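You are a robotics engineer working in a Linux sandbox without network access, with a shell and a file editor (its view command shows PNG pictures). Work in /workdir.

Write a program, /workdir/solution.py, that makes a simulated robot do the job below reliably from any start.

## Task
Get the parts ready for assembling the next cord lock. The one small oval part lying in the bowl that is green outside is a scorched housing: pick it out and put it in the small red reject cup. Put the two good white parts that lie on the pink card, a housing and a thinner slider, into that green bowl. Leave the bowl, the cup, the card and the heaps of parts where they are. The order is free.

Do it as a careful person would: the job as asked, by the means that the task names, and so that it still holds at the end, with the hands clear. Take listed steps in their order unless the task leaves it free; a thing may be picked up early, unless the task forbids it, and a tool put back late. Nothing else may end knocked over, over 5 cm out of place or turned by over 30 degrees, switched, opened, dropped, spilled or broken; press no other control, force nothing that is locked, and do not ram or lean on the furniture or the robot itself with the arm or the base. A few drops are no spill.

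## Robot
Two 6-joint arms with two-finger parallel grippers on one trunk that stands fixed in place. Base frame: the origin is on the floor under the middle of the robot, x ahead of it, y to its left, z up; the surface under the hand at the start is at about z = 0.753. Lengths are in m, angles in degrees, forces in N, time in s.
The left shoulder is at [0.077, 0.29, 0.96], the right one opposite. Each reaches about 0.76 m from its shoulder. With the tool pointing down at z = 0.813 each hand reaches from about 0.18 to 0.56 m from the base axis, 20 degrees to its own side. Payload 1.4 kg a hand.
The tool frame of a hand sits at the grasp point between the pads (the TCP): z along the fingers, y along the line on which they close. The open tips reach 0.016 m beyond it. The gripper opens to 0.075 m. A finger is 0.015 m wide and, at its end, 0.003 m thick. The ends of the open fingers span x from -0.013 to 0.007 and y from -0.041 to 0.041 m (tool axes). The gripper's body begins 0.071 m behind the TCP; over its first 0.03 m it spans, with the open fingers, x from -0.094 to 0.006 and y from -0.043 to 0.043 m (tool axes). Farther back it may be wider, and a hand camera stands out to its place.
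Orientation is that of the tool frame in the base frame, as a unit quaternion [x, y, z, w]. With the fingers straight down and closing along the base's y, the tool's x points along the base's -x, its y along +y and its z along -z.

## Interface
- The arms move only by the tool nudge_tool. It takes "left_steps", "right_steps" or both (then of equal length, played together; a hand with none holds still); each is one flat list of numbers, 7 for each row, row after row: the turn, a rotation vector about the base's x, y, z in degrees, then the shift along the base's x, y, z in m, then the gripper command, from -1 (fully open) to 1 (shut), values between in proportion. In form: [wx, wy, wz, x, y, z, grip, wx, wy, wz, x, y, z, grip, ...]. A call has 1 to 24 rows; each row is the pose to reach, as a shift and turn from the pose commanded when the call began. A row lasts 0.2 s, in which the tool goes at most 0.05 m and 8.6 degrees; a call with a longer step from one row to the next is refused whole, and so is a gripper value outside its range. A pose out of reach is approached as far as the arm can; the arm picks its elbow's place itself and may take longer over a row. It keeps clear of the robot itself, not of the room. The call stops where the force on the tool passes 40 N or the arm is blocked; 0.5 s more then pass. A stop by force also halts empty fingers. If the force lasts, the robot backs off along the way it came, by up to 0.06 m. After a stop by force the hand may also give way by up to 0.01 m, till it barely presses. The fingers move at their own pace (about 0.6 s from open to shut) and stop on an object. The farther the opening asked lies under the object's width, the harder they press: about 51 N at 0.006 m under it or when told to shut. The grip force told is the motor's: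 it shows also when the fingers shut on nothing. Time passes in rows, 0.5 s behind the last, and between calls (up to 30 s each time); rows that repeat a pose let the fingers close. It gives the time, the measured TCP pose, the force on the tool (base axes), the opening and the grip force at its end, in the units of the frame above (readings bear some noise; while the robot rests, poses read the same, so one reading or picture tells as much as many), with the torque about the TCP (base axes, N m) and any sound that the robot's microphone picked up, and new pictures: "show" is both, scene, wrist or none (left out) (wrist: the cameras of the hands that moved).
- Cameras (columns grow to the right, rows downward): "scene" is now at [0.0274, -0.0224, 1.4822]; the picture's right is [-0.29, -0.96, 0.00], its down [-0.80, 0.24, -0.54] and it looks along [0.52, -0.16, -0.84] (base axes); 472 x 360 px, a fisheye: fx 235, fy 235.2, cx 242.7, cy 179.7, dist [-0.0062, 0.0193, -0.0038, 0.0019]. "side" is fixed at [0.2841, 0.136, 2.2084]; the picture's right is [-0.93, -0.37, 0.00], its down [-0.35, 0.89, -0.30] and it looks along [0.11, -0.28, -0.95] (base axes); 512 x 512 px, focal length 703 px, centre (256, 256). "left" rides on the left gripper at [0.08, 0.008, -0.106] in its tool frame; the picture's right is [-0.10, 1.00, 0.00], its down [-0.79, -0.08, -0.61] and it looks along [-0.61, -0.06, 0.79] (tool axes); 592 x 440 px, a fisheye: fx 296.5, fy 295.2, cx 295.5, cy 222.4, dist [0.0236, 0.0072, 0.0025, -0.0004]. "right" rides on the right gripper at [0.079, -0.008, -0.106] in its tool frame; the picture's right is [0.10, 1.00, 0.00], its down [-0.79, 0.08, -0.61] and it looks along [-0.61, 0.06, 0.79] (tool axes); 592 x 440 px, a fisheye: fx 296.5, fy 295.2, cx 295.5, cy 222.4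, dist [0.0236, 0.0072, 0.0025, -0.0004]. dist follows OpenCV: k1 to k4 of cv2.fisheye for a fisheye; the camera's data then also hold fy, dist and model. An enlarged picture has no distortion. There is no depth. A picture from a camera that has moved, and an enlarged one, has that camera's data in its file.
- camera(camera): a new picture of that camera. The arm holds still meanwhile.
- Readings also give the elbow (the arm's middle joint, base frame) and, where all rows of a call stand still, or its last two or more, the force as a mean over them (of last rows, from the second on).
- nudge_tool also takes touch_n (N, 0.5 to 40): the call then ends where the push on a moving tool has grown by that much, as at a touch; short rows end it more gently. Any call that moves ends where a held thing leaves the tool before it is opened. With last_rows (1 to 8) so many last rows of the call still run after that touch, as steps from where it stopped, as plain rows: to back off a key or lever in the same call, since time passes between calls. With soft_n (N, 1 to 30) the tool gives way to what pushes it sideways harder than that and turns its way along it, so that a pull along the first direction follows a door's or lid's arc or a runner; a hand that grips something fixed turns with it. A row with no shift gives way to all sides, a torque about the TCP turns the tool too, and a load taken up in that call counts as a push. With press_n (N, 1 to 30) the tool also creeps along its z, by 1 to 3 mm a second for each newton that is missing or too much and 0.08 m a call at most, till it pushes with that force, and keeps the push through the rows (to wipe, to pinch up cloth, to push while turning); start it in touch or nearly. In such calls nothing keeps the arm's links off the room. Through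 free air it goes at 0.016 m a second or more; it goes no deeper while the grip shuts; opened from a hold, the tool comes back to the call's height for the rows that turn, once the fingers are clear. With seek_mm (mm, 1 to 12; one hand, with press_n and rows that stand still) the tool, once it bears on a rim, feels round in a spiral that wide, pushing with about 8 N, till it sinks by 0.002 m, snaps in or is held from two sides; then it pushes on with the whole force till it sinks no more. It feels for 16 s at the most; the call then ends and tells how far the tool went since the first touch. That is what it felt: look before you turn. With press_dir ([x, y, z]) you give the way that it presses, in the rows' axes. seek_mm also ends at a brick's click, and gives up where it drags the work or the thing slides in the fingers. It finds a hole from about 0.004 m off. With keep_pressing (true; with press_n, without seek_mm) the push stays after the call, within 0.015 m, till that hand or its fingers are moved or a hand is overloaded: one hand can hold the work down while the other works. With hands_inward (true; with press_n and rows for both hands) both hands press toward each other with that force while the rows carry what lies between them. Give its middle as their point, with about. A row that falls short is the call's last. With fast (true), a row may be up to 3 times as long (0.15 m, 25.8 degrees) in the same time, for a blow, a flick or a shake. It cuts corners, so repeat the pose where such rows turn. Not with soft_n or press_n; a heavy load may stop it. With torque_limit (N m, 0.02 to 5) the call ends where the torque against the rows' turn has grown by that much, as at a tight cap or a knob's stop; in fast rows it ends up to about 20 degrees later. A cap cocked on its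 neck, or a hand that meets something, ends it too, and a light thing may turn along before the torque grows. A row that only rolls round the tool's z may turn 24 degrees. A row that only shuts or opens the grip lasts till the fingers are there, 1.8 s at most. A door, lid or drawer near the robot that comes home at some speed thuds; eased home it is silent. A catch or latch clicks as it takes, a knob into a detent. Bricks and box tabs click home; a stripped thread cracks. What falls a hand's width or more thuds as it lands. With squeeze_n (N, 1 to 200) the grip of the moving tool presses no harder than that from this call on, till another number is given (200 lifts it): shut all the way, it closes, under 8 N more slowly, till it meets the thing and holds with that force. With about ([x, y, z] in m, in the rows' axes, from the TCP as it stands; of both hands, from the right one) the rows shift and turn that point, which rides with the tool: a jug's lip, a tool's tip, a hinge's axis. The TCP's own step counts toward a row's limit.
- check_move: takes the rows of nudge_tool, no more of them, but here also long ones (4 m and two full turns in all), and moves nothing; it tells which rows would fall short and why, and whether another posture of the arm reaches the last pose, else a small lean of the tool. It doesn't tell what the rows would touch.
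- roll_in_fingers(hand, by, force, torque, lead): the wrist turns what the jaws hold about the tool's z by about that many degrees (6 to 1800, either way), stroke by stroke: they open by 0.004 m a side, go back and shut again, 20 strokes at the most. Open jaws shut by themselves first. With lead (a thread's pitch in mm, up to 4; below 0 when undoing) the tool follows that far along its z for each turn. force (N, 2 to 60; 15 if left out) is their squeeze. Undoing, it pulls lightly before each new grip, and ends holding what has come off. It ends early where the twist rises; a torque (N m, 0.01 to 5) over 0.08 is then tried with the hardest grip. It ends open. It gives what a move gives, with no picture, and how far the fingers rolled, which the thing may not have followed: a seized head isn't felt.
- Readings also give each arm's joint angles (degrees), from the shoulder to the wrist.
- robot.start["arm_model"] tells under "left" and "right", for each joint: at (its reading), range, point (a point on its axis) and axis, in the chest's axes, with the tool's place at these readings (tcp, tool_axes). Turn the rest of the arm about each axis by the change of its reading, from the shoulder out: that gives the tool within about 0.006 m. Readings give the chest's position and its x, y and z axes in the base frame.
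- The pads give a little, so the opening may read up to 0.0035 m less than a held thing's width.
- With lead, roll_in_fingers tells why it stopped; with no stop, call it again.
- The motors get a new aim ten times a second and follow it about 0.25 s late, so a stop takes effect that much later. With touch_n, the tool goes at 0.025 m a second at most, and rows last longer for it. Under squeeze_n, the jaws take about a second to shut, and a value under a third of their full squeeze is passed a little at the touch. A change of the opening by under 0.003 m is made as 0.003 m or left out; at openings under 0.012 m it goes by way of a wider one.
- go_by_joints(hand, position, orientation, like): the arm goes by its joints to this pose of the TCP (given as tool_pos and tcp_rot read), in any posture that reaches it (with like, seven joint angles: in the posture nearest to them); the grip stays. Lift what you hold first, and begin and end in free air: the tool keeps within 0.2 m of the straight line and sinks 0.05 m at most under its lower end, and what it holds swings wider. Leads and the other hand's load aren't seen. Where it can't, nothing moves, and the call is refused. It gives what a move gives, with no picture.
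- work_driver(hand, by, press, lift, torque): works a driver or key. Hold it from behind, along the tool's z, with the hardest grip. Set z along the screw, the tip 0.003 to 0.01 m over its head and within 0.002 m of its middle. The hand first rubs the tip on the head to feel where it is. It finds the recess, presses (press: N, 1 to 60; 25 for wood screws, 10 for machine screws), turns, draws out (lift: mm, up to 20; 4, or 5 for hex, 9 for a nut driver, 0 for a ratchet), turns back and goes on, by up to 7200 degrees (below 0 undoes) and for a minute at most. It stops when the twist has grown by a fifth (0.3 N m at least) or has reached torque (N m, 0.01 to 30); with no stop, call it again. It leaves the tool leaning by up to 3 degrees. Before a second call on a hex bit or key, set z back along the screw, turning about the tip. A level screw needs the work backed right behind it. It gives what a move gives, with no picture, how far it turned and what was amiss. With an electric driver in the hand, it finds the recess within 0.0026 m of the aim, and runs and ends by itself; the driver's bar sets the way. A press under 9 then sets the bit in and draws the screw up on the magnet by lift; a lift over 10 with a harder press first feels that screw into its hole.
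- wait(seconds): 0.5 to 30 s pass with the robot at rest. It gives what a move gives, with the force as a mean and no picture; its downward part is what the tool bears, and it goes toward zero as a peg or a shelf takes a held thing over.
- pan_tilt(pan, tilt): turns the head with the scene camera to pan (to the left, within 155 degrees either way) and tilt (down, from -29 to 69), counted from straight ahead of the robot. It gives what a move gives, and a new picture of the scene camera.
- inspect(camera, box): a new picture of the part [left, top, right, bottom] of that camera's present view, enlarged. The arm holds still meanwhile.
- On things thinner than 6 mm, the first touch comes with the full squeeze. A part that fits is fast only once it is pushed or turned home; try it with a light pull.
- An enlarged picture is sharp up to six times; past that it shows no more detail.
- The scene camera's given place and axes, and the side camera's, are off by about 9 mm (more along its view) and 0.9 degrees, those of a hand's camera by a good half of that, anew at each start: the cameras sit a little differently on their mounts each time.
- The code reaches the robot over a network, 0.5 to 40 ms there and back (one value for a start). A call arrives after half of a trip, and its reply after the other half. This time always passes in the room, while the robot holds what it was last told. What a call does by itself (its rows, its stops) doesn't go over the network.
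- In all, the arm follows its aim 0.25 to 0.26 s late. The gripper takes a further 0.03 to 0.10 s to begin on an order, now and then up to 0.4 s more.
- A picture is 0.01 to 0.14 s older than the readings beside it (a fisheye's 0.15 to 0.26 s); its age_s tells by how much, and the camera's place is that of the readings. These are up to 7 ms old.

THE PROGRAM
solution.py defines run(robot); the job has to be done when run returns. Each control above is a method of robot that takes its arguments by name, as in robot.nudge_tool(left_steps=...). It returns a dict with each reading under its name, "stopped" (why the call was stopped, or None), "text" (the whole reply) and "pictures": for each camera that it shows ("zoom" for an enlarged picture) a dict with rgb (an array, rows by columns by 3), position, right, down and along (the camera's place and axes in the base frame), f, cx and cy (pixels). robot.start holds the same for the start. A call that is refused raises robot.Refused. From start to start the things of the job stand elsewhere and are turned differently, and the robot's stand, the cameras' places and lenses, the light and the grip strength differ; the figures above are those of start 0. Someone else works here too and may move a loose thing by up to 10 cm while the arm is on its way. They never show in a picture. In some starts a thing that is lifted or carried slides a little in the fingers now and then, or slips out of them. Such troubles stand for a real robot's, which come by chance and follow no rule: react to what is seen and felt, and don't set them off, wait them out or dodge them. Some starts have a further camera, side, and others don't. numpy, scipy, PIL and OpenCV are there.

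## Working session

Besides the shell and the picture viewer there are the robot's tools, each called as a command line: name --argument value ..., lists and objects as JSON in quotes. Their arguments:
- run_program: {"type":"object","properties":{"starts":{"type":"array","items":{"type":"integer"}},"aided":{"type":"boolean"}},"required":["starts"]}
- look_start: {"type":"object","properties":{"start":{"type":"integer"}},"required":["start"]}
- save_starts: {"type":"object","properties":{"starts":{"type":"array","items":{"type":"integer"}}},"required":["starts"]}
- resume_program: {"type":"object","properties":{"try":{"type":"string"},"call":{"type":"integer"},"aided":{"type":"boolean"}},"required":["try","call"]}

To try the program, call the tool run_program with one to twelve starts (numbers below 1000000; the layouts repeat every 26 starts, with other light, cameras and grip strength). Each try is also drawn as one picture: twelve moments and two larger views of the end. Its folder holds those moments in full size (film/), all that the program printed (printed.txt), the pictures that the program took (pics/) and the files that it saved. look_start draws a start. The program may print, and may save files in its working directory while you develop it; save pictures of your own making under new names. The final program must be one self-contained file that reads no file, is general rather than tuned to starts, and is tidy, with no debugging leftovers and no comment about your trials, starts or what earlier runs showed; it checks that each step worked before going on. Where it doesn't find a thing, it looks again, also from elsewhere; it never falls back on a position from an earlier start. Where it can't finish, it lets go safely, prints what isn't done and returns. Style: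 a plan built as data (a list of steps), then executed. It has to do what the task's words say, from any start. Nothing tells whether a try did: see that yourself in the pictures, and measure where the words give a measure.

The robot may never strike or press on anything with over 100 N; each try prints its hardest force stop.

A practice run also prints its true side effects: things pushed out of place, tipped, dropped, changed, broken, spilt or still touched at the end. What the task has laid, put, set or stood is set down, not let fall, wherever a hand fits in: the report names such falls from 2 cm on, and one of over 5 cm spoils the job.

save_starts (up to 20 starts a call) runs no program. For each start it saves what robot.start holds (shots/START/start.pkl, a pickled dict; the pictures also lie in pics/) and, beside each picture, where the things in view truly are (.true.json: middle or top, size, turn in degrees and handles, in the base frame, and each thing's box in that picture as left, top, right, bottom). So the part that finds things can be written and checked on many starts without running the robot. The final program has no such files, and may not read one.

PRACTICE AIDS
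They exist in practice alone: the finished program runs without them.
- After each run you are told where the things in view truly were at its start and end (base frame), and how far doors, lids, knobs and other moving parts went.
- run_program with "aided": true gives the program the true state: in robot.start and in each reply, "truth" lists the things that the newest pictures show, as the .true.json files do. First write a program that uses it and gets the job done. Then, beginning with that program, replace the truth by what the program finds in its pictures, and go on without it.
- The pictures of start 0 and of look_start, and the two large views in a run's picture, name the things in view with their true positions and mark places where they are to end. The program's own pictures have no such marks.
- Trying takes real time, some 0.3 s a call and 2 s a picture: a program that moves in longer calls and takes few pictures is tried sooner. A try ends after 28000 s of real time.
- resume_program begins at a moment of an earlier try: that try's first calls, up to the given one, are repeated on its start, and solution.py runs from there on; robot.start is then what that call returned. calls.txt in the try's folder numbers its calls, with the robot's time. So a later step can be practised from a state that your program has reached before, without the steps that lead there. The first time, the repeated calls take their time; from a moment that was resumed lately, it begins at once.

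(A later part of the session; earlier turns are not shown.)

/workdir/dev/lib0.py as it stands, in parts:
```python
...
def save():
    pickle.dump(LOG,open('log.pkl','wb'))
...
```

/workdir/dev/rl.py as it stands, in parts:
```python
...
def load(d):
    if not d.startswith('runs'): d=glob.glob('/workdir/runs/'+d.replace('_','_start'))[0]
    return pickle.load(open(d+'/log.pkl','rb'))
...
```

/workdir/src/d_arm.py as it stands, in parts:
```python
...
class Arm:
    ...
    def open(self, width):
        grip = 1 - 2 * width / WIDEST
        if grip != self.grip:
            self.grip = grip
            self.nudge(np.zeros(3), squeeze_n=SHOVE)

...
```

View /workdir/dev/m1.png

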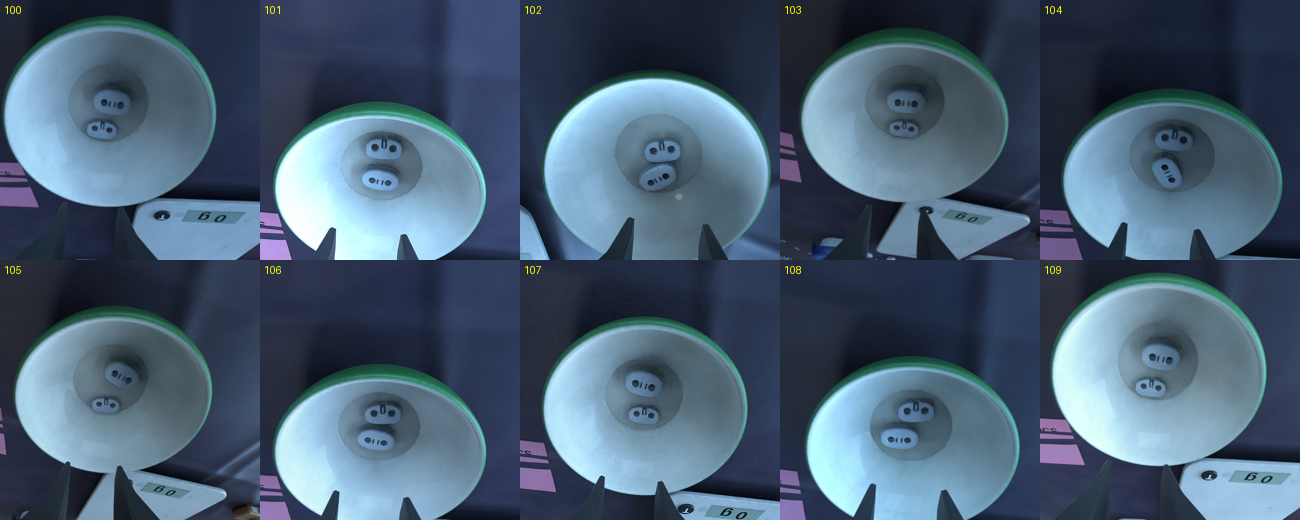

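run_program --starts '[110,111,112,113,114,115,116,117]'

```text
start 110: the program ran to its end; ended at 174 s after 170 calls; force stops 0; side effects: none; picture: runs/043_start110/film.png
truly, at the start (base frame, m): scorched cord lock housing middle [0.38, 0.0, 0.761], turned 90.0 degrees; reject cup middle [0.376, -0.176, 0.768], turned 123.0 degrees; cord lock housing middle [0.48, -0.11, 0.754], turned 90.0 degrees; weighing bowl middle [0.38, 0.0, 0.775], turned 90.0 degrees; cord lock slider middle [0.481, -0.15, 0.753], turned 90.0 degrees; cord lock housing middle [0.72, -0.663, 0.768], turned 10.0 degrees; cord lock housing middle [0.694, -0.656, 0.766], turned -152.0 degrees; cord lock housing middle [0.686, -0.645, 0.76], turned -102.0 degrees; cord lock housing middle [0.72, -0.627, 0.763], turned 168.0 degrees; cord lock housing middle [0.709, -0.639, 0.769], turned 123.0 degrees; cord lock housing middle [0.733, -0.638, 0.767], turned 174.0 degrees; cord lock housing middle [0.692, -0.629, 0.765], turned 139.0 degrees; cord lock housing middle [0.662, -0.657, 0.759], turned -32.0 degrees; cord lock housing middle [0.681, -0.677, 0.766], turned -59.0 degrees; cord lock housing middle [0.714, -0.615, 0.77], turned 23.0 degrees; cord lock housing middle [0.702, -0.586, 0.757], turned -139.0 degrees
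truly, at the end (base frame, m): scorched cord lock housing middle [0.366, -0.187, 0.761], turned 35.0 degrees; reject cup middle [0.376, -0.177, 0.768], turned 123.0 degrees; cord lock housing middle [0.383, -0.007, 0.761], turned 82.0 degrees; weighing bowl middle [0.38, 0.0, 0.775], turned 90.0 degrees; cord lock slider middle [0.368, 0.001, 0.76], turned 73.0 degrees; cord lock housing middle [0.72, -0.663, 0.768], turned 10.0 degrees; cord lock housing middle [0.694, -0.656, 0.766], turned -152.0 degrees; cord lock housing middle [0.686, -0.645, 0.76], turned -102.0 degrees; cord lock housing middle [0.72, -0.627, 0.763], turned 168.0 degrees; cord lock housing middle [0.709, -0.639, 0.769], turned 123.0 degrees; cord lock housing middle [0.733, -0.638, 0.767], turned 174.0 degrees; cord lock housing middle [0.692, -0.629, 0.765], turned 139.0 degrees; cord lock housing middle [0.662, -0.657, 0.759], turned -32.0 degrees; cord lock housing middle [0.681, -0.677, 0.766], turned -59.0 degrees; cord lock housing middle [0.714, -0.615, 0.77], turned 23.0 degrees; cord lock housing middle [0.702, -0.586, 0.757], turned -139.0 degrees
Done.

start 111: the program ran to its end; ended at 196 s after 190 calls; force stops 0; side effects: none; picture: runs/043_start111/film.png
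truly, at the start (base frame, m): scorched cord lock housing middle [0.48, 0.0, 0.761], turned 90.0 degrees; reject cup middle [0.436, -0.176, 0.768], turned -92.0 degrees; cord lock housing middle [0.58, -0.11, 0.754], turned 90.0 degrees; weighing bowl middle [0.48, 0.0, 0.775], turned 90.0 degrees; cord lock slider middle [0.581, -0.15, 0.753], turned 90.0 degrees; cord lock housing middle [0.82, -0.663, 0.768], turned 10.0 degrees; cord lock housing middle [0.794, -0.656, 0.766], turned -152.0 degrees; cord lock housing middle [0.82, -0.627, 0.763], turned 168.0 degrees; cord lock housing middle [0.809, -0.639, 0.769], turned 123.0 degrees; cord lock housing middle [0.833, -0.638, 0.767], turned 174.0 degrees; cord lock housing middle [0.792, -0.629, 0.765], turned 139.0 degrees; cord lock housing middle [0.762, -0.657, 0.759], turned -32.0 degrees; cord lock housing middle [0.781, -0.677, 0.766], turned -59.0 degrees; cord lock housing middle [0.814, -0.615, 0.77], turned 23.0 degrees; cord lock housing middle [0.802, -0.586, 0.757], turned -139.0 degrees; cord lock housing middle [0.791, -0.607, 0.76], turned 6.0 degrees
truly, at the end (base frame, m): scorched cord lock housing middle [0.455, -0.17, 0.761], turned 15.0 degrees; reject cup middle [0.438, -0.175, 0.768], turned -90.0 degrees; cord lock housing middle [0.474, -0.001, 0.761], turned 101.0 degrees; weighing bowl middle [0.48, 0.001, 0.775], turned 91.0 degrees; cord lock slider middle [0.496, 0.0, 0.76], turned 106.0 degrees; cord lock housing middle [0.82, -0.663, 0.768], turned 10.0 degrees; cord lock housing middle [0.794, -0.656, 0.766], turned -152.0 degrees; cord lock housing middle [0.82, -0.627, 0.763], turned 168.0 degrees; cord lock housing middle [0.809, -0.639, 0.769], turned 123.0 degrees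; cord lock housing middle [0.833, -0.638, 0.767], turned 174.0 degrees; cord lock housing middle [0.792, -0.629, 0.765], turned 139.0 degrees; cord lock housing middle [0.762, -0.657, 0.759], turned -32.0 degrees; cord lock housing middle [0.781, -0.677, 0.766], turned -59.0 degrees; cord lock housing middle [0.814, -0.615, 0.77], turned 23.0 degrees; cord lock housing middle [0.802, -0.586, 0.757], turned -139.0 degrees; cord lock housing middle [0.791, -0.607, 0.76], turned 6.0 degrees
Done.

start 112: the program ran to its end; ended at 184 s after 175 calls; force stops 0; side effects: none; picture: runs/043_start112/film.png
truly, at the start (base frame, m): scorched cord lock housing middle [0.43, 0.0, 0.761], turned 90.0 degrees; reject cup middle [0.467, -0.279, 0.768], turned 28.0 degrees; cord lock housing middle [0.53, -0.11, 0.754], turned 90.0 degrees; weighing bowl middle [0.43, 0.0, 0.775], turned 90.0 degrees; cord lock slider middle [0.531, -0.15, 0.753], turned 90.0 degrees; cord lock housing middle [0.77, -0.663, 0.768], turned 10.0 degrees; cord lock housing middle [0.744, -0.656, 0.766], turned -152.0 degrees; cord lock housing middle [0.77, -0.627, 0.763], turned 168.0 degrees; cord lock housing middle [0.759, -0.639, 0.769], turned 123.0 degrees; cord lock housing middle [0.783, -0.638, 0.767], turned 174.0 degrees; cord lock housing middle [0.742, -0.629, 0.765], turned 139.0 degrees; cord lock housing middle [0.712, -0.657, 0.759], turned -32.0 degrees; cord lock housing middle [0.764, -0.615, 0.77], turned 23.0 degrees; cord lock housing middle [0.752, -0.586, 0.757], turned -139.0 degrees; cord lock housing middle [0.741, -0.607, 0.76], turned 6.0 degrees; cord lock housing middle [0.724, -0.664, 0.768], turned 114.0 degrees
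truly, at the end (base frame, m): scorched cord lock housing middle [0.454, -0.269, 0.761], turned -43.0 degrees; reject cup middle [0.467, -0.279, 0.768], turned 28.0 degrees; cord lock housing middle [0.435, 0.0, 0.761], turned 78.0 degrees; weighing bowl middle [0.43, 0.0, 0.775], turned 90.0 degrees; cord lock slider middle [0.416, 0.001, 0.76], turned 86.0 degrees; cord lock housing middle [0.77, -0.663, 0.768], turned 10.0 degrees; cord lock housing middle [0.744, -0.656, 0.766], turned -152.0 degrees; cord lock housing middle [0.77, -0.627, 0.763], turned 168.0 degrees; cord lock housing middle [0.759, -0.639, 0.769], turned 123.0 degrees; cord lock housing middle [0.783, -0.638, 0.767], turned 174.0 degrees; cord lock housing middle [0.742, -0.629, 0.765], turned 139.0 degrees; cord lock housing middle [0.712, -0.657, 0.759], turned -32.0 degrees; cord lock housing middle [0.731, -0.677, 0.766], turned -59.0 degrees; cord lock housing middle [0.764, -0.615, 0.77], turned 23.0 degrees; cord lock housing middle [0.752, -0.586, 0.757], turned -139.0 degrees; cord lock housing middle [0.741, -0.607, 0.76], turned 6.0 degrees
Done.

start 113: the program ran to its end; ended at 246 s after 220 calls; force stops 0; side effects: none; picture: runs/043_start113/film.png
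truly, at the start (base frame, m): scorched cord lock housing middle [0.38, 0.1, 0.761], turned 90.0 degrees; reject cup middle [0.265, -0.17, 0.768], turned 101.0 degrees; cord lock housing middle [0.48, -0.01, 0.754], turned 90.0 degrees; weighing bowl middle [0.38, 0.1, 0.775], turned 90.0 degrees; cord lock slider middle [0.481, -0.05, 0.753], turned 90.0 degrees; cord lock housing middle [0.72, -0.563, 0.768], turned 10.0 degrees; cord lock housing middle [0.695, -0.556, 0.766], turned -152.0 degrees; cord lock housing middle [0.72, -0.527, 0.763], turned 168.0 degrees; cord lock housing middle [0.709, -0.538, 0.769], turned 123.0 degrees; cord lock housing middle [0.733, -0.538, 0.767], turned 174.0 degrees; cord lock housing middle [0.692, -0.529, 0.765], turned 139.0 degrees; cord lock housing middle [0.662, -0.556, 0.759], turned -32.0 degrees; cord lock housing middle [0.681, -0.576, 0.766], turned -59.0 degrees; cord lock housing middle [0.714, -0.515, 0.77], turned 23.0 degrees; cord lock housing middle [0.702, -0.486, 0.757], turned -139.0 degrees; cord lock housing middle [0.692, -0.507, 0.76], turned 6.0 degrees
truly, at the end (base frame, m): scorched cord lock housing middle [0.251, -0.181, 0.761], turned 25.0 degrees; reject cup middle [0.265, -0.17, 0.768], turned 101.0 degrees; cord lock housing middle [0.387, 0.099, 0.761], turned 81.0 degrees; weighing bowl middle [0.379, 0.099, 0.775], turned 90.0 degrees; cord lock slider middle [0.364, 0.096, 0.76], turned 86.0 degrees; cord lock housing middle [0.72, -0.563, 0.768], turned 10.0 degrees; cord lock housing middle [0.695, -0.556, 0.766], turned -152.0 degrees; cord lock housing middle [0.72, -0.527, 0.763], turned 168.0 degrees; cord lock housing middle [0.709, -0.538, 0.769], turned 123.0 degrees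; cord lock housing middle [0.733, -0.538, 0.767], turned 174.0 degrees; cord lock housing middle [0.692, -0.529, 0.765], turned 139.0 degrees; cord lock housing middle [0.662, -0.556, 0.759], turned -32.0 degrees; cord lock housing middle [0.681, -0.576, 0.766], turned -59.0 degrees; cord lock housing middle [0.714, -0.515, 0.77], turned 23.0 degrees; cord lock housing middle [0.702, -0.486, 0.757], turned -139.0 degrees; cord lock housing middle [0.692, -0.507, 0.76], turned 6.0 degrees
Done.

start 114: the program ran to its end; ended at 222 s after 205 calls; force stops 0; side effects: none; picture: runs/043_start114/film.png
truly, at the start (base frame, m): scorched cord lock housing middle [0.43, 0.1, 0.761], turned 90.0 degrees; reject cup middle [0.333, -0.08, 0.768], turned 110.0 degrees; cord lock housing middle [0.53, -0.01, 0.754], turned 90.0 degrees; weighing bowl middle [0.43, 0.1, 0.775], turned 90.0 degrees; cord lock slider middle [0.531, -0.05, 0.753], turned 90.0 degrees; cord lock housing middle [0.77, -0.563, 0.768], turned 10.0 degrees; cord lock housing middle [0.745, -0.556, 0.766], turned -152.0 degrees; cord lock housing middle [0.77, -0.527, 0.763], turned 168.0 degrees; cord lock housing middle [0.759, -0.538, 0.769], turned 123.0 degrees; cord lock housing middle [0.783, -0.538, 0.767], turned 174.0 degrees; cord lock housing middle [0.742, -0.529, 0.765], turned 139.0 degrees; cord lock housing middle [0.712, -0.556, 0.759], turned -32.0 degrees; cord lock housing middle [0.731, -0.576, 0.766], turned -59.0 degrees; cord lock housing middle [0.764, -0.515, 0.77], turned 23.0 degrees; cord lock housing middle [0.752, -0.486, 0.757], turned -139.0 degrees; cord lock housing middle [0.742, -0.507, 0.76], turned 6.0 degrees
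truly, at the end (base frame, m): scorched cord lock housing middle [0.318, -0.076, 0.761], turned -174.0 degrees; reject cup middle [0.332, -0.079, 0.768], turned 110.0 degrees; cord lock housing middle [0.424, 0.106, 0.761], turned 84.0 degrees; weighing bowl middle [0.43, 0.1, 0.775], turned 90.0 degrees; cord lock slider middle [0.445, 0.102, 0.76], turned 93.0 degrees; cord lock housing middle [0.77, -0.563, 0.768], turned 10.0 degrees; cord lock housing middle [0.745, -0.556, 0.766], turned -152.0 degrees; cord lock housing middle [0.77, -0.527, 0.763], turned 168.0 degrees; cord lock housing middle [0.759, -0.538, 0.769], turned 123.0 degrees; cord lock housing middle [0.783, -0.538, 0.767], turned 174.0 degrees; cord lock housing middle [0.742, -0.529, 0.765], turned 139.0 degrees; cord lock housing middle [0.712, -0.556, 0.759], turned -32.0 degrees; cord lock housing middle [0.764, -0.515, 0.77], turned 23.0 degrees; cord lock housing middle [0.725, -0.564, 0.768], turned 114.0 degrees; cord lock housing middle [0.759, -0.482, 0.763], turned -93.0 degrees; cord lock housing middle [0.774, -0.498, 0.776], turned 134.0 degrees
Done.

start 115: the program ran to its end; ended at 305 s after 249 calls; force stops 0; side effects: none; picture: runs/043_start115/film.png
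truly, at the start (base frame, m): scorched cord lock housing middle [0.53, 0.15, 0.761], turned 90.0 degrees; reject cup middle [0.442, -0.133, 0.768], turned 137.0 degrees; cord lock housing middle [0.63, 0.04, 0.754], turned 90.0 degrees; weighing bowl middle [0.53, 0.15, 0.775], turned 90.0 degrees; cord lock slider middle [0.631, 0.0, 0.753], turned 90.0 degrees; cord lock housing middle [0.87, -0.513, 0.768], turned 10.0 degrees; cord lock housing middle [0.844, -0.506, 0.766], turned -152.0 degrees; cord lock housing middle [0.87, -0.477, 0.763], turned 168.0 degrees; cord lock housing middle [0.859, -0.489, 0.769], turned 123.0 degrees; cord lock housing middle [0.883, -0.488, 0.767], turned 174.0 degrees; cord lock housing middle [0.842, -0.479, 0.765], turned 139.0 degrees; cord lock housing middle [0.812, -0.507, 0.759], turned -32.0 degrees; cord lock housing middle [0.831, -0.527, 0.766], turned -59.0 degrees; cord lock housing middle [0.864, -0.465, 0.77], turned 23.0 degrees; cord lock housing middle [0.852, -0.436, 0.757], turned -139.0 degrees; cord lock housing middle [0.841, -0.457, 0.76], turned 6.0 degrees
truly, at the end (base frame, m): scorched cord lock housing middle [0.435, -0.152, 0.761], turned -93.0 degrees; reject cup middle [0.442, -0.134, 0.768], turned 136.0 degrees; cord lock housing middle [0.544, 0.151, 0.761], turned 87.0 degrees; weighing bowl middle [0.53, 0.15, 0.775], turned 90.0 degrees; cord lock slider middle [0.518, 0.152, 0.76], turned 88.0 degrees; cord lock housing middle [0.87, -0.513, 0.768], turned 10.0 degrees; cord lock housing middle [0.844, -0.506, 0.766], turned -152.0 degrees; cord lock housing middle [0.87, -0.477, 0.763], turned 168.0 degrees; cord lock housing middle [0.859, -0.489, 0.769], turned 123.0 degrees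; cord lock housing middle [0.883, -0.488, 0.767], turned 174.0 degrees; cord lock housing middle [0.842, -0.479, 0.765], turned 139.0 degrees; cord lock housing middle [0.812, -0.507, 0.759], turned -32.0 degrees; cord lock housing middle [0.831, -0.527, 0.766], turned -59.0 degrees; cord lock housing middle [0.864, -0.465, 0.77], turned 23.0 degrees; cord lock housing middle [0.852, -0.436, 0.757], turned -139.0 degrees; cord lock housing middle [0.841, -0.457, 0.76], turned 6.0 degrees
Done.

start 116: the program ran to its end; ended at 269 s after 232 calls; force stops 0; side effects: none; picture: runs/043_start116/film.png
truly, at the start (base frame, m): scorched cord lock housing middle [0.43, 0.05, 0.761], turned 90.0 degrees; reject cup middle [0.355, -0.105, 0.768], turned -107.0 degrees; cord lock housing middle [0.53, -0.06, 0.754], turned 90.0 degrees; weighing bowl middle [0.43, 0.05, 0.775], turned 90.0 degrees; cord lock slider middle [0.531, -0.1, 0.753], turned 90.0 degrees; cord lock housing middle [0.77, -0.613, 0.768], turned 10.0 degrees; cord lock housing middle [0.745, -0.606, 0.766], turned -152.0 degrees; cord lock housing middle [0.737, -0.595, 0.76], turned -102.0 degrees; cord lock housing middle [0.77, -0.577, 0.763], turned 168.0 degrees; cord lock housing middle [0.759, -0.588, 0.769], turned 123.0 degrees; cord lock housing middle [0.783, -0.588, 0.767], turned 174.0 degrees; cord lock housing middle [0.742, -0.579, 0.765], turned 139.0 degrees; cord lock housing middle [0.712, -0.606, 0.759], turned -32.0 degrees; cord lock housing middle [0.731, -0.626, 0.766], turned -59.0 degrees; cord lock housing middle [0.764, -0.565, 0.77], turned 23.0 degrees; cord lock housing middle [0.752, -0.536, 0.757], turned -139.0 degrees
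truly, at the end (base frame, m): scorched cord lock housing middle [0.365, -0.094, 0.761], turned 39.0 degrees; reject cup middle [0.356, -0.106, 0.768], turned -107.0 degrees; cord lock housing middle [0.435, 0.061, 0.761], turned -157.0 degrees; weighing bowl middle [0.429, 0.05, 0.775], turned 90.0 degrees; cord lock slider middle [0.427, 0.044, 0.76], turned 174.0 degrees; cord lock housing middle [0.77, -0.613, 0.768], turned 10.0 degrees; cord lock housing middle [0.745, -0.606, 0.766], turned -152.0 degrees; cord lock housing middle [0.737, -0.595, 0.76], turned -102.0 degrees; cord lock housing middle [0.77, -0.577, 0.763], turned 168.0 degrees; cord lock housing middle [0.759, -0.588, 0.769], turned 123.0 degrees; cord lock housing middle [0.783, -0.588, 0.767], turned 174.0 degrees; cord lock housing middle [0.742, -0.579, 0.765], turned 139.0 degrees; cord lock housing middle [0.712, -0.606, 0.759], turned -32.0 degrees; cord lock housing middle [0.764, -0.565, 0.77], turned 23.0 degrees; cord lock housing middle [0.742, -0.557, 0.76], turned 6.0 degrees; cord lock housing middle [0.725, -0.614, 0.768], turned 114.0 degrees
Done.

start 117: the program ran to its end; ended at 180 s after 181 calls; force stops 0; side effects: none; picture: runs/043_start117/film.png
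truly, at the start (base frame, m): scorched cord lock housing middle [0.38, 0.1, 0.761], turned 90.0 degrees; reject cup middle [0.295, -0.07, 0.768], turned 55.0 degrees; cord lock housing middle [0.48, -0.01, 0.754], turned 90.0 degrees; weighing bowl middle [0.38, 0.1, 0.775], turned 90.0 degrees; cord lock slider middle [0.481, -0.05, 0.753], turned 90.0 degrees; cord lock housing middle [0.72, -0.563, 0.768], turned 10.0 degrees; cord lock housing middle [0.695, -0.556, 0.766], turned -152.0 degrees; cord lock housing middle [0.72, -0.527, 0.763], turned 168.0 degrees; cord lock housing middle [0.709, -0.538, 0.769], turned 123.0 degrees; cord lock housing middle [0.733, -0.538, 0.767], turned 174.0 degrees; cord lock housing middle [0.692, -0.529, 0.765], turned 139.0 degrees; cord lock housing middle [0.662, -0.556, 0.759], turned -32.0 degrees; cord lock housing middle [0.681, -0.576, 0.766], turned -59.0 degrees; cord lock housing middle [0.714, -0.515, 0.77], turned 23.0 degrees; cord lock housing middle [0.702, -0.486, 0.757], turned -139.0 degrees; cord lock housing middle [0.692, -0.507, 0.76], turned 6.0 degrees
truly, at the end (base frame, m): scorched cord lock housing middle [0.276, -0.071, 0.761], turned -12.0 degrees; reject cup middle [0.293, -0.071, 0.768], turned 55.0 degrees; cord lock housing middle [0.388, 0.1, 0.761], turned 82.0 degrees; weighing bowl middle [0.38, 0.1, 0.775], turned 90.0 degrees; cord lock slider middle [0.37, 0.103, 0.76], turned 88.0 degrees; cord lock housing middle [0.72, -0.563, 0.768], turned 10.0 degrees; cord lock housing middle [0.695, -0.556, 0.766], turned -152.0 degrees; cord lock housing middle [0.72, -0.527, 0.763], turned 168.0 degrees; cord lock housing middle [0.709, -0.538, 0.769], turned 123.0 degrees;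 cord lock housing middle [0.733, -0.538, 0.767], turned 174.0 degrees; cord lock housing middle [0.692, -0.529, 0.765], turned 139.0 degrees; cord lock housing middle [0.662, -0.556, 0.759], turned -32.0 degrees; cord lock housing middle [0.681, -0.576, 0.766], turned -59.0 degrees; cord lock housing middle [0.714, -0.515, 0.77], turned 23.0 degrees; cord lock housing middle [0.702, -0.486, 0.757], turned -139.0 degrees; cord lock housing middle [0.692, -0.507, 0.76], turned 6.0 degrees
Done.
```

run_program --starts '[118,119,120,121,122,123,124,125]'

```text
start 118: the program ran to its end; ended at 183 s after 173 calls; force stops 0; side effects: none; picture: runs/044_start118/film.png
truly, at the start (base frame, m): scorched cord lock housing middle [0.43, 0.0, 0.761], turned 90.0 degrees; reject cup middle [0.362, -0.23, 0.768], turned 9.0 degrees; cord lock housing middle [0.53, -0.11, 0.754], turned 90.0 degrees; weighing bowl middle [0.43, 0.0, 0.775], turned 90.0 degrees; cord lock slider middle [0.531, -0.15, 0.753], turned 90.0 degrees; cord lock housing middle [0.77, -0.663, 0.768], turned 10.0 degrees; cord lock housing middle [0.745, -0.656, 0.766], turned -152.0 degrees; cord lock housing middle [0.77, -0.627, 0.763], turned 168.0 degrees; cord lock housing middle [0.759, -0.638, 0.769], turned 123.0 degrees; cord lock housing middle [0.783, -0.638, 0.767], turned 174.0 degrees; cord lock housing middle [0.742, -0.629, 0.765], turned 139.0 degrees; cord lock housing middle [0.712, -0.656, 0.759], turned -32.0 degrees; cord lock housing middle [0.731, -0.676, 0.766], turned -59.0 degrees; cord lock housing middle [0.764, -0.615, 0.77], turned 23.0 degrees; cord lock housing middle [0.752, -0.586, 0.757], turned -139.0 degrees; cord lock housing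 middle [0.742, -0.607, 0.76], turned 6.0 degrees
truly, at the end (base frame, m): scorched cord lock housing middle [0.347, -0.223, 0.761], turned -49.0 degrees; reject cup middle [0.362, -0.23, 0.768], turned 9.0 degrees; cord lock housing middle [0.431, 0.013, 0.761], turned -158.0 degrees; weighing bowl middle [0.429, 0.0, 0.775], turned 90.0 degrees; cord lock slider middle [0.424, -0.013, 0.76], turned 159.0 degrees; cord lock housing middle [0.77, -0.663, 0.768], turned 10.0 degrees; cord lock housing middle [0.745, -0.656, 0.766], turned -152.0 degrees; cord lock housing middle [0.77, -0.627, 0.763], turned 168.0 degrees; cord lock housing middle [0.759, -0.638, 0.769], turned 123.0 degrees; cord lock housing middle [0.783, -0.638, 0.767], turned 174.0 degrees; cord lock housing middle [0.742, -0.629, 0.765], turned 139.0 degrees; cord lock housing middle [0.712, -0.656, 0.759], turned -32.0 degrees; cord lock housing middle [0.731, -0.676, 0.766], turned -59.0 degrees; cord lock housing middle [0.764, -0.615, 0.77], turned 23.0 degrees; cord lock housing middle [0.752, -0.586, 0.757], turned -139.0 degrees; cord lock housing middle [0.742, -0.607, 0.76], turned 6.0 degrees
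Done.

start 119: the program ran to its end; ended at 184 s after 170 calls; force stops 0; side effects: none; picture: runs/044_start119/film.png
truly, at the start (base frame, m): scorched cord lock housing middle [0.43, 0.05, 0.761], turned 90.0 degrees; reject cup middle [0.309, -0.111, 0.768], turned 94.0 degrees; cord lock housing middle [0.53, -0.06, 0.754], turned 90.0 degrees; weighing bowl middle [0.43, 0.05, 0.775], turned 90.0 degrees; cord lock slider middle [0.531, -0.1, 0.753], turned 90.0 degrees; cord lock housing middle [0.77, -0.613, 0.768], turned 10.0 degrees; cord lock housing middle [0.745, -0.606, 0.766], turned -152.0 degrees; cord lock housing middle [0.759, -0.588, 0.769], turned 123.0 degrees; cord lock housing middle [0.783, -0.588, 0.767], turned 174.0 degrees; cord lock housing middle [0.742, -0.579, 0.765], turned 139.0 degrees; cord lock housing middle [0.712, -0.606, 0.759], turned -32.0 degrees; cord lock housing middle [0.731, -0.626, 0.766], turned -59.0 degrees; cord lock housing middle [0.764, -0.565, 0.77], turned 23.0 degrees; cord lock housing middle [0.752, -0.536, 0.757], turned -139.0 degrees; cord lock housing middle [0.742, -0.557, 0.76], turned 6.0 degrees; cord lock housing middle [0.725, -0.614, 0.768], turned 114.0 degrees
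truly, at the end (base frame, m): scorched cord lock housing middle [0.293, -0.119, 0.761], turned 21.0 degrees; reject cup middle [0.309, -0.111, 0.768], turned 94.0 degrees; cord lock housing middle [0.428, 0.062, 0.761], turned -141.0 degrees; weighing bowl middle [0.43, 0.05, 0.775], turned 90.0 degrees; cord lock slider middle [0.432, 0.038, 0.76], turned -165.0 degrees; cord lock housing middle [0.77, -0.613, 0.768], turned 10.0 degrees; cord lock housing middle [0.745, -0.606, 0.766], turned -152.0 degrees; cord lock housing middle [0.759, -0.588, 0.769], turned 123.0 degrees; cord lock housing middle [0.783, -0.588, 0.767], turned 174.0 degrees; cord lock housing middle [0.742, -0.579, 0.765], turned 139.0 degrees; cord lock housing middle [0.712, -0.606, 0.759], turned -32.0 degrees; cord lock housing middle [0.764, -0.565, 0.77], turned 23.0 degrees; cord lock housing middle [0.752, -0.536, 0.757], turned -139.0 degrees; cord lock housing middle [0.742, -0.557, 0.76], turned 6.0 degrees; cord lock housing middle [0.725, -0.614, 0.768], turned 114.0 degrees; cord lock housing middle [0.759, -0.532, 0.763], turned -93.0 degrees
Done.

start 120: the program ran to its end; ended at 176 s after 176 calls; force stops 0; side effects: none; picture: runs/044_start120/film.png
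truly, at the start (base frame, m): scorched cord lock housing middle [0.43, 0.05, 0.761], turned 90.0 degrees; reject cup middle [0.414, -0.087, 0.768], turned -38.0 degrees; cord lock housing middle [0.53, -0.06, 0.754], turned 90.0 degrees; weighing bowl middle [0.43, 0.05, 0.775], turned 90.0 degrees; cord lock slider middle [0.531, -0.1, 0.753], turned 90.0 degrees; cord lock housing middle [0.77, -0.613, 0.768], turned 10.0 degrees; cord lock housing middle [0.745, -0.606, 0.766], turned -152.0 degrees; cord lock housing middle [0.737, -0.595, 0.76], turned -102.0 degrees; cord lock housing middle [0.77, -0.577, 0.763], turned 168.0 degrees; cord lock housing middle [0.759, -0.588, 0.769], turned 123.0 degrees; cord lock housing middle [0.783, -0.588, 0.767], turned 174.0 degrees; cord lock housing middle [0.742, -0.579, 0.765], turned 139.0 degrees; cord lock housing middle [0.712, -0.606, 0.759], turned -32.0 degrees; cord lock housing middle [0.731, -0.626, 0.766], turned -59.0 degrees; cord lock housing middle [0.764, -0.565, 0.77], turned 23.0 degrees; cord lock housing middle [0.752, -0.536, 0.757], turned -139.0 degrees
truly, at the end (base frame, m): scorched cord lock housing middle [0.429, -0.077, 0.761], turned 41.0 degrees; reject cup middle [0.415, -0.087, 0.768], turned -39.0 degrees; cord lock housing middle [0.416, 0.052, 0.761], turned 84.0 degrees; weighing bowl middle [0.43, 0.05, 0.775], turned 90.0 degrees; cord lock slider middle [0.441, 0.049, 0.76], turned 94.0 degrees; cord lock housing middle [0.77, -0.613, 0.768], turned 10.0 degrees; cord lock housing middle [0.745, -0.606, 0.766], turned -152.0 degrees; cord lock housing middle [0.737, -0.595, 0.76], turned -102.0 degrees; cord lock housing middle [0.77, -0.577, 0.763], turned 168.0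 degrees; cord lock housing middle [0.759, -0.588, 0.769], turned 123.0 degrees; cord lock housing middle [0.783, -0.588, 0.767], turned 174.0 degrees; cord lock housing middle [0.742, -0.579, 0.765], turned 139.0 degrees; cord lock housing middle [0.712, -0.606, 0.759], turned -32.0 degrees; cord lock housing middle [0.731, -0.626, 0.766], turned -59.0 degrees; cord lock housing middle [0.764, -0.565, 0.77], turned 23.0 degrees; cord lock housing middle [0.752, -0.536, 0.757], turned -139.0 degrees
Done.

start 121: the program ran to its end; ended at 199 s after 187 calls; force stops 0; side effects: none; picture: runs/044_start121/film.png
truly, at the start (base frame, m): scorched cord lock housing middle [0.43, 0.05, 0.761], turned 90.0 degrees; reject cup middle [0.438, -0.142, 0.768], turned -65.0 degrees; cord lock housing middle [0.53, -0.06, 0.754], turned 90.0 degrees; weighing bowl middle [0.43, 0.05, 0.775], turned 90.0 degrees; cord lock slider middle [0.531, -0.1, 0.753], turned 90.0 degrees; cord lock housing middle [0.77, -0.613, 0.768], turned 10.0 degrees; cord lock housing middle [0.745, -0.606, 0.766], turned -152.0 degrees; cord lock housing middle [0.77, -0.577, 0.763], turned 168.0 degrees; cord lock housing middle [0.759, -0.588, 0.769], turned 123.0 degrees; cord lock housing middle [0.783, -0.588, 0.767], turned 174.0 degrees; cord lock housing middle [0.742, -0.579, 0.765], turned 139.0 degrees; cord lock housing middle [0.712, -0.606, 0.759], turned -32.0 degrees; cord lock housing middle [0.731, -0.626, 0.766], turned -59.0 degrees; cord lock housing middle [0.764, -0.565, 0.77], turned 23.0 degrees; cord lock housing middle [0.752, -0.536, 0.757], turned -139.0 degrees; cord lock housing middle [0.742, -0.557, 0.76], turned 6.0 degrees
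truly, at the end (base frame, m): scorched cord lock housing middle [0.452, -0.133, 0.761], turned 30.0 degrees; reject cup middle [0.44, -0.142, 0.768], turned -66.0 degrees; cord lock housing middle [0.436, 0.049, 0.761], turned 83.0 degrees; weighing bowl middle [0.429, 0.049, 0.775], turned 90.0 degrees; cord lock slider middle [0.416, 0.048, 0.76], turned 90.0 degrees; cord lock housing middle [0.77, -0.613, 0.768], turned 10.0 degrees; cord lock housing middle [0.745, -0.606, 0.766], turned -152.0 degrees; cord lock housing middle [0.77, -0.577, 0.763], turned 168.0 degrees; cord lock housing middle [0.759, -0.588, 0.769], turned 123.0 degrees; cord lock housing middle [0.783, -0.588, 0.767], turned 174.0 degrees; cord lock housing middle [0.742, -0.579, 0.765], turned 139.0 degrees; cord lock housing middle [0.712, -0.606, 0.759], turned -32.0 degrees; cord lock housing middle [0.731, -0.626, 0.766], turned -59.0 degrees; cord lock housing middle [0.764, -0.565, 0.77], turned 23.0 degrees; cord lock housing middle [0.752, -0.536, 0.757], turned -139.0 degrees; cord lock housing middle [0.742, -0.557, 0.76], turned 6.0 degrees
Done.

start 122: the program ran to its end; ended at 254 s after 225 calls; force stops 0; side effects: none; picture: runs/044_start122/film.png
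truly, at the start (base frame, m): scorched cord lock housing middle [0.43, 0.05, 0.761], turned 90.0 degrees; reject cup middle [0.304, -0.1, 0.768], turned -115.0 degrees; cord lock housing middle [0.53, -0.06, 0.754], turned 90.0 degrees; weighing bowl middle [0.43, 0.05, 0.775], turned 90.0 degrees; cord lock slider middle [0.531, -0.1, 0.753], turned 90.0 degrees; cord lock housing middle [0.77, -0.613, 0.768], turned 10.0 degrees; cord lock housing middle [0.745, -0.606, 0.766], turned -152.0 degrees; cord lock housing middle [0.77, -0.577, 0.763], turned 168.0 degrees; cord lock housing middle [0.759, -0.588, 0.769], turned 123.0 degrees; cord lock housing middle [0.783, -0.588, 0.767], turned 174.0 degrees; cord lock housing middle [0.742, -0.579, 0.765], turned 139.0 degrees; cord lock housing middle [0.712, -0.606, 0.759], turned -32.0 degrees; cord lock housing middle [0.731, -0.626, 0.766], turned -59.0 degrees; cord lock housing middle [0.764, -0.565, 0.77], turned 23.0 degrees; cord lock housing middle [0.752, -0.536, 0.757], turned -139.0 degrees; cord lock housing middle [0.742, -0.557, 0.76], turned 6.0 degrees
truly, at the end (base frame, m): scorched cord lock housing middle [0.312, -0.111, 0.761], turned 127.0 degrees; reject cup middle [0.304, -0.1, 0.768], turned -115.0 degrees; cord lock housing middle [0.429, 0.065, 0.761], turned -139.0 degrees; weighing bowl middle [0.431, 0.05, 0.775], turned 90.0 degrees; cord lock slider middle [0.426, 0.041, 0.76], turned 164.0 degrees; cord lock housing middle [0.77, -0.613, 0.768], turned 10.0 degrees; cord lock housing middle [0.745, -0.606, 0.766], turned -152.0 degrees; cord lock housing middle [0.77, -0.577, 0.763], turned 168.0 degrees; cord lock housing middle [0.759, -0.588, 0.769], turned 123.0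 degrees; cord lock housing middle [0.783, -0.588, 0.767], turned 174.0 degrees; cord lock housing middle [0.742, -0.579, 0.765], turned 139.0 degrees; cord lock housing middle [0.712, -0.606, 0.759], turned -32.0 degrees; cord lock housing middle [0.764, -0.565, 0.77], turned 23.0 degrees; cord lock housing middle [0.752, -0.536, 0.757], turned -139.0 degrees; cord lock housing middle [0.742, -0.557, 0.76], turned 6.0 degrees; cord lock housing middle [0.725, -0.614, 0.768], turned 114.0 degrees
Done.

start 123: the program ran to its end; ended at 330 s after 385 calls; force stops 0; side effects: none; picture: runs/044_start123/film.png
truly, at the start (base frame, m): scorched cord lock housing middle [0.339, -0.269, 0.761], turned 45.0 degrees; reject cup middle [0.202, -0.214, 0.768], turned -8.0 degrees; cord lock housing middle [0.332, -0.417, 0.754], turned 45.0 degrees; weighing bowl middle [0.339, -0.269, 0.775], turned 45.0 degrees; cord lock slider middle [0.305, -0.446, 0.753], turned 45.0 degrees; cord lock housing middle [0.111, -0.978, 0.768], turned -35.0 degrees; cord lock housing middle [0.098, -0.955, 0.766], turned 163.0 degrees; cord lock housing middle [0.136, -0.953, 0.763], turned 123.0 degrees; cord lock housing middle [0.12, -0.953, 0.769], turned 78.0 degrees; cord lock housing middle [0.138, -0.97, 0.767], turned 129.0 degrees; cord lock housing middle [0.115, -0.934, 0.765], turned 94.0 degrees; cord lock housing middle [0.074, -0.932, 0.759], turned -77.0 degrees; cord lock housing middle [0.074, -0.96, 0.766], turned -104.0 degrees; cord lock housing middle [0.14, -0.94, 0.77], turned -22.0 degrees; cord lock housing middle [0.153, -0.911, 0.757], turned 176.0 degrees; cord lock housing middle [0.13, -0.918, 0.76], turned -39.0 degrees
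truly, at the end (base frame, m): scorched cord lock housing middle [0.189, -0.207, 0.761], turned -7.0 degrees; reject cup middle [0.202, -0.211, 0.768], turned -8.0 degrees; cord lock housing middle [0.339, -0.275, 0.761], turned 34.0 degrees; weighing bowl middle [0.34, -0.269, 0.775], turned 45.0 degrees; cord lock slider middle [0.331, -0.259, 0.76], turned 35.0 degrees; cord lock housing middle [0.111, -0.978, 0.768], turned -35.0 degrees; cord lock housing middle [0.098, -0.955, 0.766], turned 163.0 degrees; cord lock housing middle [0.136, -0.953, 0.763], turned 123.0 degrees; cord lock housing middle [0.12, -0.953, 0.769], turned 78.0 degrees; cord lock housing middle [0.138, -0.97, 0.767], turned 129.0 degrees; cord lock housing middle [0.115, -0.934, 0.765], turned 94.0 degrees; cord lock housing middle [0.074, -0.932, 0.759], turned -77.0 degrees; cord lock housing middle [0.074, -0.96, 0.766], turned -104.0 degrees; cord lock housing middle [0.14, -0.94, 0.77], turned -22.0 degrees; cord lock housing middle [0.153, -0.911, 0.757], turned 176.0 degrees; cord lock housing middle [0.13, -0.918, 0.76], turned -39.0 degrees
Looking again: the red cup isn't where it was.
Looking again: the red cup isn't where it was.
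Looking again: the red cup isn't where it was.
Done.

start 124: the program ran to its end; ended at 343 s after 270 calls; force stops 0; side effects: slider in work was dropped, not set down; cord lock slider was let fall 6 cm into its place; picture: runs/044_start124/film.png
truly, at the start (base frame, m): scorched cord lock housing middle [0.48, 0.05, 0.761], turned 90.0 degrees; reject cup middle [0.399, -0.175, 0.768], turned 156.0 degrees; cord lock housing middle [0.58, -0.06, 0.754], turned 90.0 degrees; weighing bowl middle [0.48, 0.05, 0.775], turned 90.0 degrees; cord lock slider middle [0.581, -0.1, 0.753], turned 90.0 degrees; cord lock housing middle [0.82, -0.613, 0.768], turned 10.0 degrees; cord lock housing middle [0.795, -0.606, 0.766], turned -152.0 degrees; cord lock housing middle [0.82, -0.577, 0.763], turned 168.0 degrees; cord lock housing middle [0.809, -0.588, 0.769], turned 123.0 degrees; cord lock housing middle [0.833, -0.588, 0.767], turned 174.0 degrees; cord lock housing middle [0.792, -0.579, 0.765], turned 139.0 degrees; cord lock housing middle [0.762, -0.606, 0.759], turned -32.0 degrees; cord lock housing middle [0.781, -0.626, 0.766], turned -59.0 degrees; cord lock housing middle [0.814, -0.565, 0.77], turned 23.0 degrees; cord lock housing middle [0.802, -0.536, 0.757], turned -139.0 degrees; cord lock housing middle [0.792, -0.557, 0.76], turned 6.0 degrees
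truly, at the end (base frame, m): scorched cord lock housing middle [0.4, -0.181, 0.761], turned 105.0 degrees; reject cup middle [0.399, -0.174, 0.768], turned 156.0 degrees; cord lock housing middle [0.501, 0.061, 0.761], turned 122.0 degrees; weighing bowl middle [0.48, 0.05, 0.775], turned 90.0 degrees; cord lock slider middle [0.492, 0.053, 0.764], turned -163.0 degrees; cord lock housing middle [0.82, -0.613, 0.768], turned 10.0 degrees; cord lock housing middle [0.795, -0.606, 0.766], turned -152.0 degrees; cord lock housing middle [0.82, -0.577, 0.763], turned 168.0 degrees; cord lock housing middle [0.809, -0.588, 0.769], turned 123.0 degrees; cord lock housing middle [0.833, -0.588, 0.767], turned 174.0 degrees; cord lock housing middle [0.792, -0.579, 0.765], turned 139.0 degrees; cord lock housing middle [0.762, -0.606, 0.759], turned -32.0 degrees; cord lock housing middle [0.781, -0.626, 0.766], turned -59.0 degrees; cord lock housing middle [0.814, -0.565, 0.77], turned 23.0 degrees; cord lock housing middle [0.792, -0.557, 0.76], turned 6.0 degrees; cord lock housing middle [0.775, -0.614, 0.768], turned 114.0 degrees
Looking again: the right arm stopped: stopped in row 11 (right hand): the held thing left the tool; the commanded pose is now the measured one.
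Not done: put the slider in the green bowl (the slider can't be seen); set the slider down (it slipped from the fingers)

start 125: the program ran to its end; ended at 248 s after 234 calls; force stops 0; side effects: none; picture: runs/044_start125/film.png
truly, at the start (base frame, m): scorched cord lock housing middle [0.43, 0.1, 0.761], turned 90.0 degrees; reject cup middle [0.384, -0.036, 0.768], turned 163.0 degrees; cord lock housing middle [0.53, -0.01, 0.754], turned 90.0 degrees; weighing bowl middle [0.43, 0.1, 0.775], turned 90.0 degrees; cord lock slider middle [0.531, -0.05, 0.753], turned 90.0 degrees; cord lock housing middle [0.77, -0.563, 0.768], turned 10.0 degrees; cord lock housing middle [0.745, -0.556, 0.766], turned -152.0 degrees; cord lock housing middle [0.77, -0.527, 0.763], turned 168.0 degrees; cord lock housing middle [0.759, -0.538, 0.769], turned 123.0 degrees; cord lock housing middle [0.783, -0.538, 0.767], turned 174.0 degrees; cord lock housing middle [0.742, -0.529, 0.765], turned 139.0 degrees; cord lock housing middle [0.712, -0.556, 0.759], turned -32.0 degrees; cord lock housing middle [0.731, -0.576, 0.766], turned -59.0 degrees; cord lock housing middle [0.764, -0.515, 0.77], turned 23.0 degrees; cord lock housing middle [0.752, -0.486, 0.757], turned -139.0 degrees; cord lock housing middle [0.742, -0.507, 0.76], turned 6.0 degrees
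truly, at the end (base frame, m): scorched cord lock housing middle [0.372, -0.044, 0.761], turned -133.0 degrees; reject cup middle [0.384, -0.036, 0.768], turned 163.0 degrees; cord lock housing middle [0.44, 0.101, 0.761], turned 82.0 degrees; weighing bowl middle [0.43, 0.1, 0.775], turned 90.0 degrees; cord lock slider middle [0.417, 0.095, 0.76], turned 96.0 degrees; cord lock housing middle [0.77, -0.563, 0.768], turned 10.0 degrees; cord lock housing middle [0.745, -0.556, 0.766], turned -152.0 degrees; cord lock housing middle [0.77, -0.527, 0.763], turned 168.0 degrees; cord lock housing middle [0.759, -0.538, 0.769], turned 123.0 degrees; cord lock housing middle [0.783, -0.538, 0.767], turned 174.0 degrees; cord lock housing middle [0.742, -0.529, 0.765], turned 139.0 degrees; cord lock housing middle [0.712, -0.556, 0.759], turned -32.0 degrees; cord lock housing middle [0.731, -0.576, 0.766], turned -59.0 degrees; cord lock housing middle [0.764, -0.515, 0.77], turned 23.0 degrees; cord lock housing middle [0.752, -0.486, 0.757], turned -139.0 degrees; cord lock housing middle [0.742, -0.507, 0.76], turned 6.0 degrees
Done.
```

```bash
cd /workdir && python - <<'P'
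import json,glob,numpy as np
np.set_printoptions(precision=3,suppress=True)
for f in sorted(glob.glob('runs/044_start123/pics/*_right.json'))[:34]:
    d=json.load(open(f))
    a=np.array(d['along'])
    print(f[-14:-5],np.array(d['position']),'yaw %.0f'%np.degrees(np.arctan2(a[1],a[0])),'tilt %.0f'%np.degrees(np.arccos(-a[2])))
P
ls runs/044_start124/pics | grep png | tr '\n' ' ' | cut -c1-2500; grep -n "wait" runs/044_start124/calls.txt
```

```text
000_right [ 0.145 -0.332  1.1  ] yaw 6 tilt 38
009_right [ 0.256 -0.281  1.001] yaw 14 tilt 38
036_right [ 0.283 -0.332  0.946] yaw 51 tilt 39
084_right [ 0.12  -0.203  0.959] yaw -5 tilt 35
087_right [ 0.138 -0.263  0.991] yaw 38 tilt 40
095_right [ 0.118 -0.198  0.959] yaw -1 tilt 34
099_right [ 0.139 -0.26   0.995] yaw 41 tilt 40
108_right [ 0.12  -0.198  0.961] yaw -1 tilt 34
110_right [ 0.137 -0.258  0.99 ] yaw 41 tilt 39
119_right [ 0.119 -0.197  0.961] yaw -1 tilt 34
122_right [ 0.137 -0.26   0.991] yaw 40 tilt 39
130_right [ 0.118 -0.196  0.959] yaw -1 tilt 34
133_right [ 0.138 -0.259  0.993] yaw 41 tilt 39
145_right [ 0.117 -0.197  0.959] yaw -2 tilt 35
147_right [ 0.137 -0.258  0.991] yaw 41 tilt 38
156_right [ 0.118 -0.197  0.961] yaw -2 tilt 34
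159_right [ 0.136 -0.259  0.989] yaw 41 tilt 39
167_right [ 0.119 -0.198  0.961] yaw -1 tilt 34
170_right [ 0.136 -0.258  0.99 ] yaw 40 tilt 39
178_right [ 0.118 -0.199  0.961] yaw -1 tilt 34
181_right [ 0.137 -0.26   0.991] yaw 40 tilt 39
189_right [ 0.117 -0.196  0.96 ] yaw -1 tilt 34
192_right [ 0.136 -0.258  0.992] yaw 40 tilt 39
203_right [ 0.119 -0.198  0.96 ] yaw -1 tilt 34
206_right [ 0.136 -0.259  0.992] yaw 40 tilt 39
215_right [ 0.119 -0.197  0.96 ] yaw -1 tilt 34
217_right [ 0.136 -0.259  0.991] yaw 40 tilt 39
226_right [ 0.117 -0.199  0.96 ] yaw -1 tilt 34
228_right [ 0.138 -0.256  0.992] yaw 40 tilt 38
237_right [ 0.117 -0.199  0.96 ] yaw -1 tilt 34
239_right [ 0.137 -0.259  0.992] yaw 40 tilt 39
248_right [ 0.118 -0.198  0.961] yaw -1 tilt 34
250_right [ 0.136 -0.258  0.991] yaw 40 tilt 39
262_right [ 0.118 -0.199  0.96 ] yaw -1 tilt 34
000_left.png 000_right.png 000_scene.png 000_side.png 004_scene.png 005_zoom.png 009_right.png 010_zoom.png 023_left.png 026_zoom.png 031_left.png 032_zoom.png 040_zoom.png 050_zoom.png 052_zoom.png 055_zoom.png 060_left.png 061_zoom.png 077_left.png 078_zoom.png 080_left.png 081_zoom.png 096_zoom.png 099_right.png 100_zoom.png 106_right.png 107_zoom.png 114_zoom.png 124_zoom.png 126_zoom.png 129_zoom.png 136_right.png 137_zoom.png 153_right.png 154_zoom.png 156_right.png 157_zoom.png 166_right.png 167_zoom.png 171_zoom.png 180_zoom.png 183_zoom.png 201_zoom.png 203_zoom.png 219_zoom.png 222_zoom.png 238_zoom.png 240_zoom.png 242_zoom.png 250_right.png 251_zoom.png 253_right.png 254_zoom.png 255_zoom.png 257_zoom.png 258_zoom.png 259_zoom.png 260_zoom.png 261_zoom.png 265_left.png 266_zoom.png 269_left.png 270_zoom.png 271_zoom.png 272_zoom.png 273_zoom.png 275_zoom.png 276_zoom.png 277_zoom.png 280_left.png 281_zoom.png 282_zoom.png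 283_zoom.png 285_zoom.png 286_zoom.png 287_zoom.png 288_zoom.png 291_left.png 292_zoom.png 293_zoom.png 294_zoom.png 295_zoom.png 296_zoom.png 297_zoom.png 299_zoom.png 301_left.png 302_zoom.png 305_left.png 306_zoom.png 
216:216 253.5 s wait
```

```bash
cd /workdir && python - <<'P'
from PIL import Image,ImageDraw
fs=['044_start123/pics/095_right','044_start123/pics/099_right']
M=Image.new('RGB',(1184,440+296))
for i,f in enumerate(fs): M.paste(Image.open(f'runs/{f}.png').convert('RGB'),(592*i,0))
for i,f in enumerate(['238','240','242','254']):
    M.paste(Image.open(f'runs/044_start124/pics/{f}_zoom.png').convert('RGB').resize((296,296)),(296*i,440))
M.save('dev/m1.png')
P
sed -n 195,222p runs/044_start124/calls.txt | tr '\n' ';'
```

```text
195 225.9 s nudge_tool;196 227.4 s nudge_tool;197 228.8 s nudge_tool;198 230.1 s nudge_tool;199 231.5 s nudge_tool;200 232.8 s nudge_tool;201 234.2 s nudge_tool;202 235.5 s nudge_tool;203 236.8 s nudge_tool;204 238.2 s nudge_tool;205 239.5 s nudge_tool;206 240.9 s nudge_tool;207 240.9 s inspect;208 242.6 s nudge_tool;209 242.7 s inspect;210 244.3 s nudge_tool;211 244.3 s inspect;212 247.3 s nudge_tool;213 247.5 s check_move;214 247.5 s check_move;215 251.5 s nudge_tool;216 253.5 s wait;217 254.8 s nudge_tool;218 254.9 s camera;219 255.5 s inspect;220 258.6 s nudge_tool;221 258.6 s camera;222 259.2 s inspect;
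```

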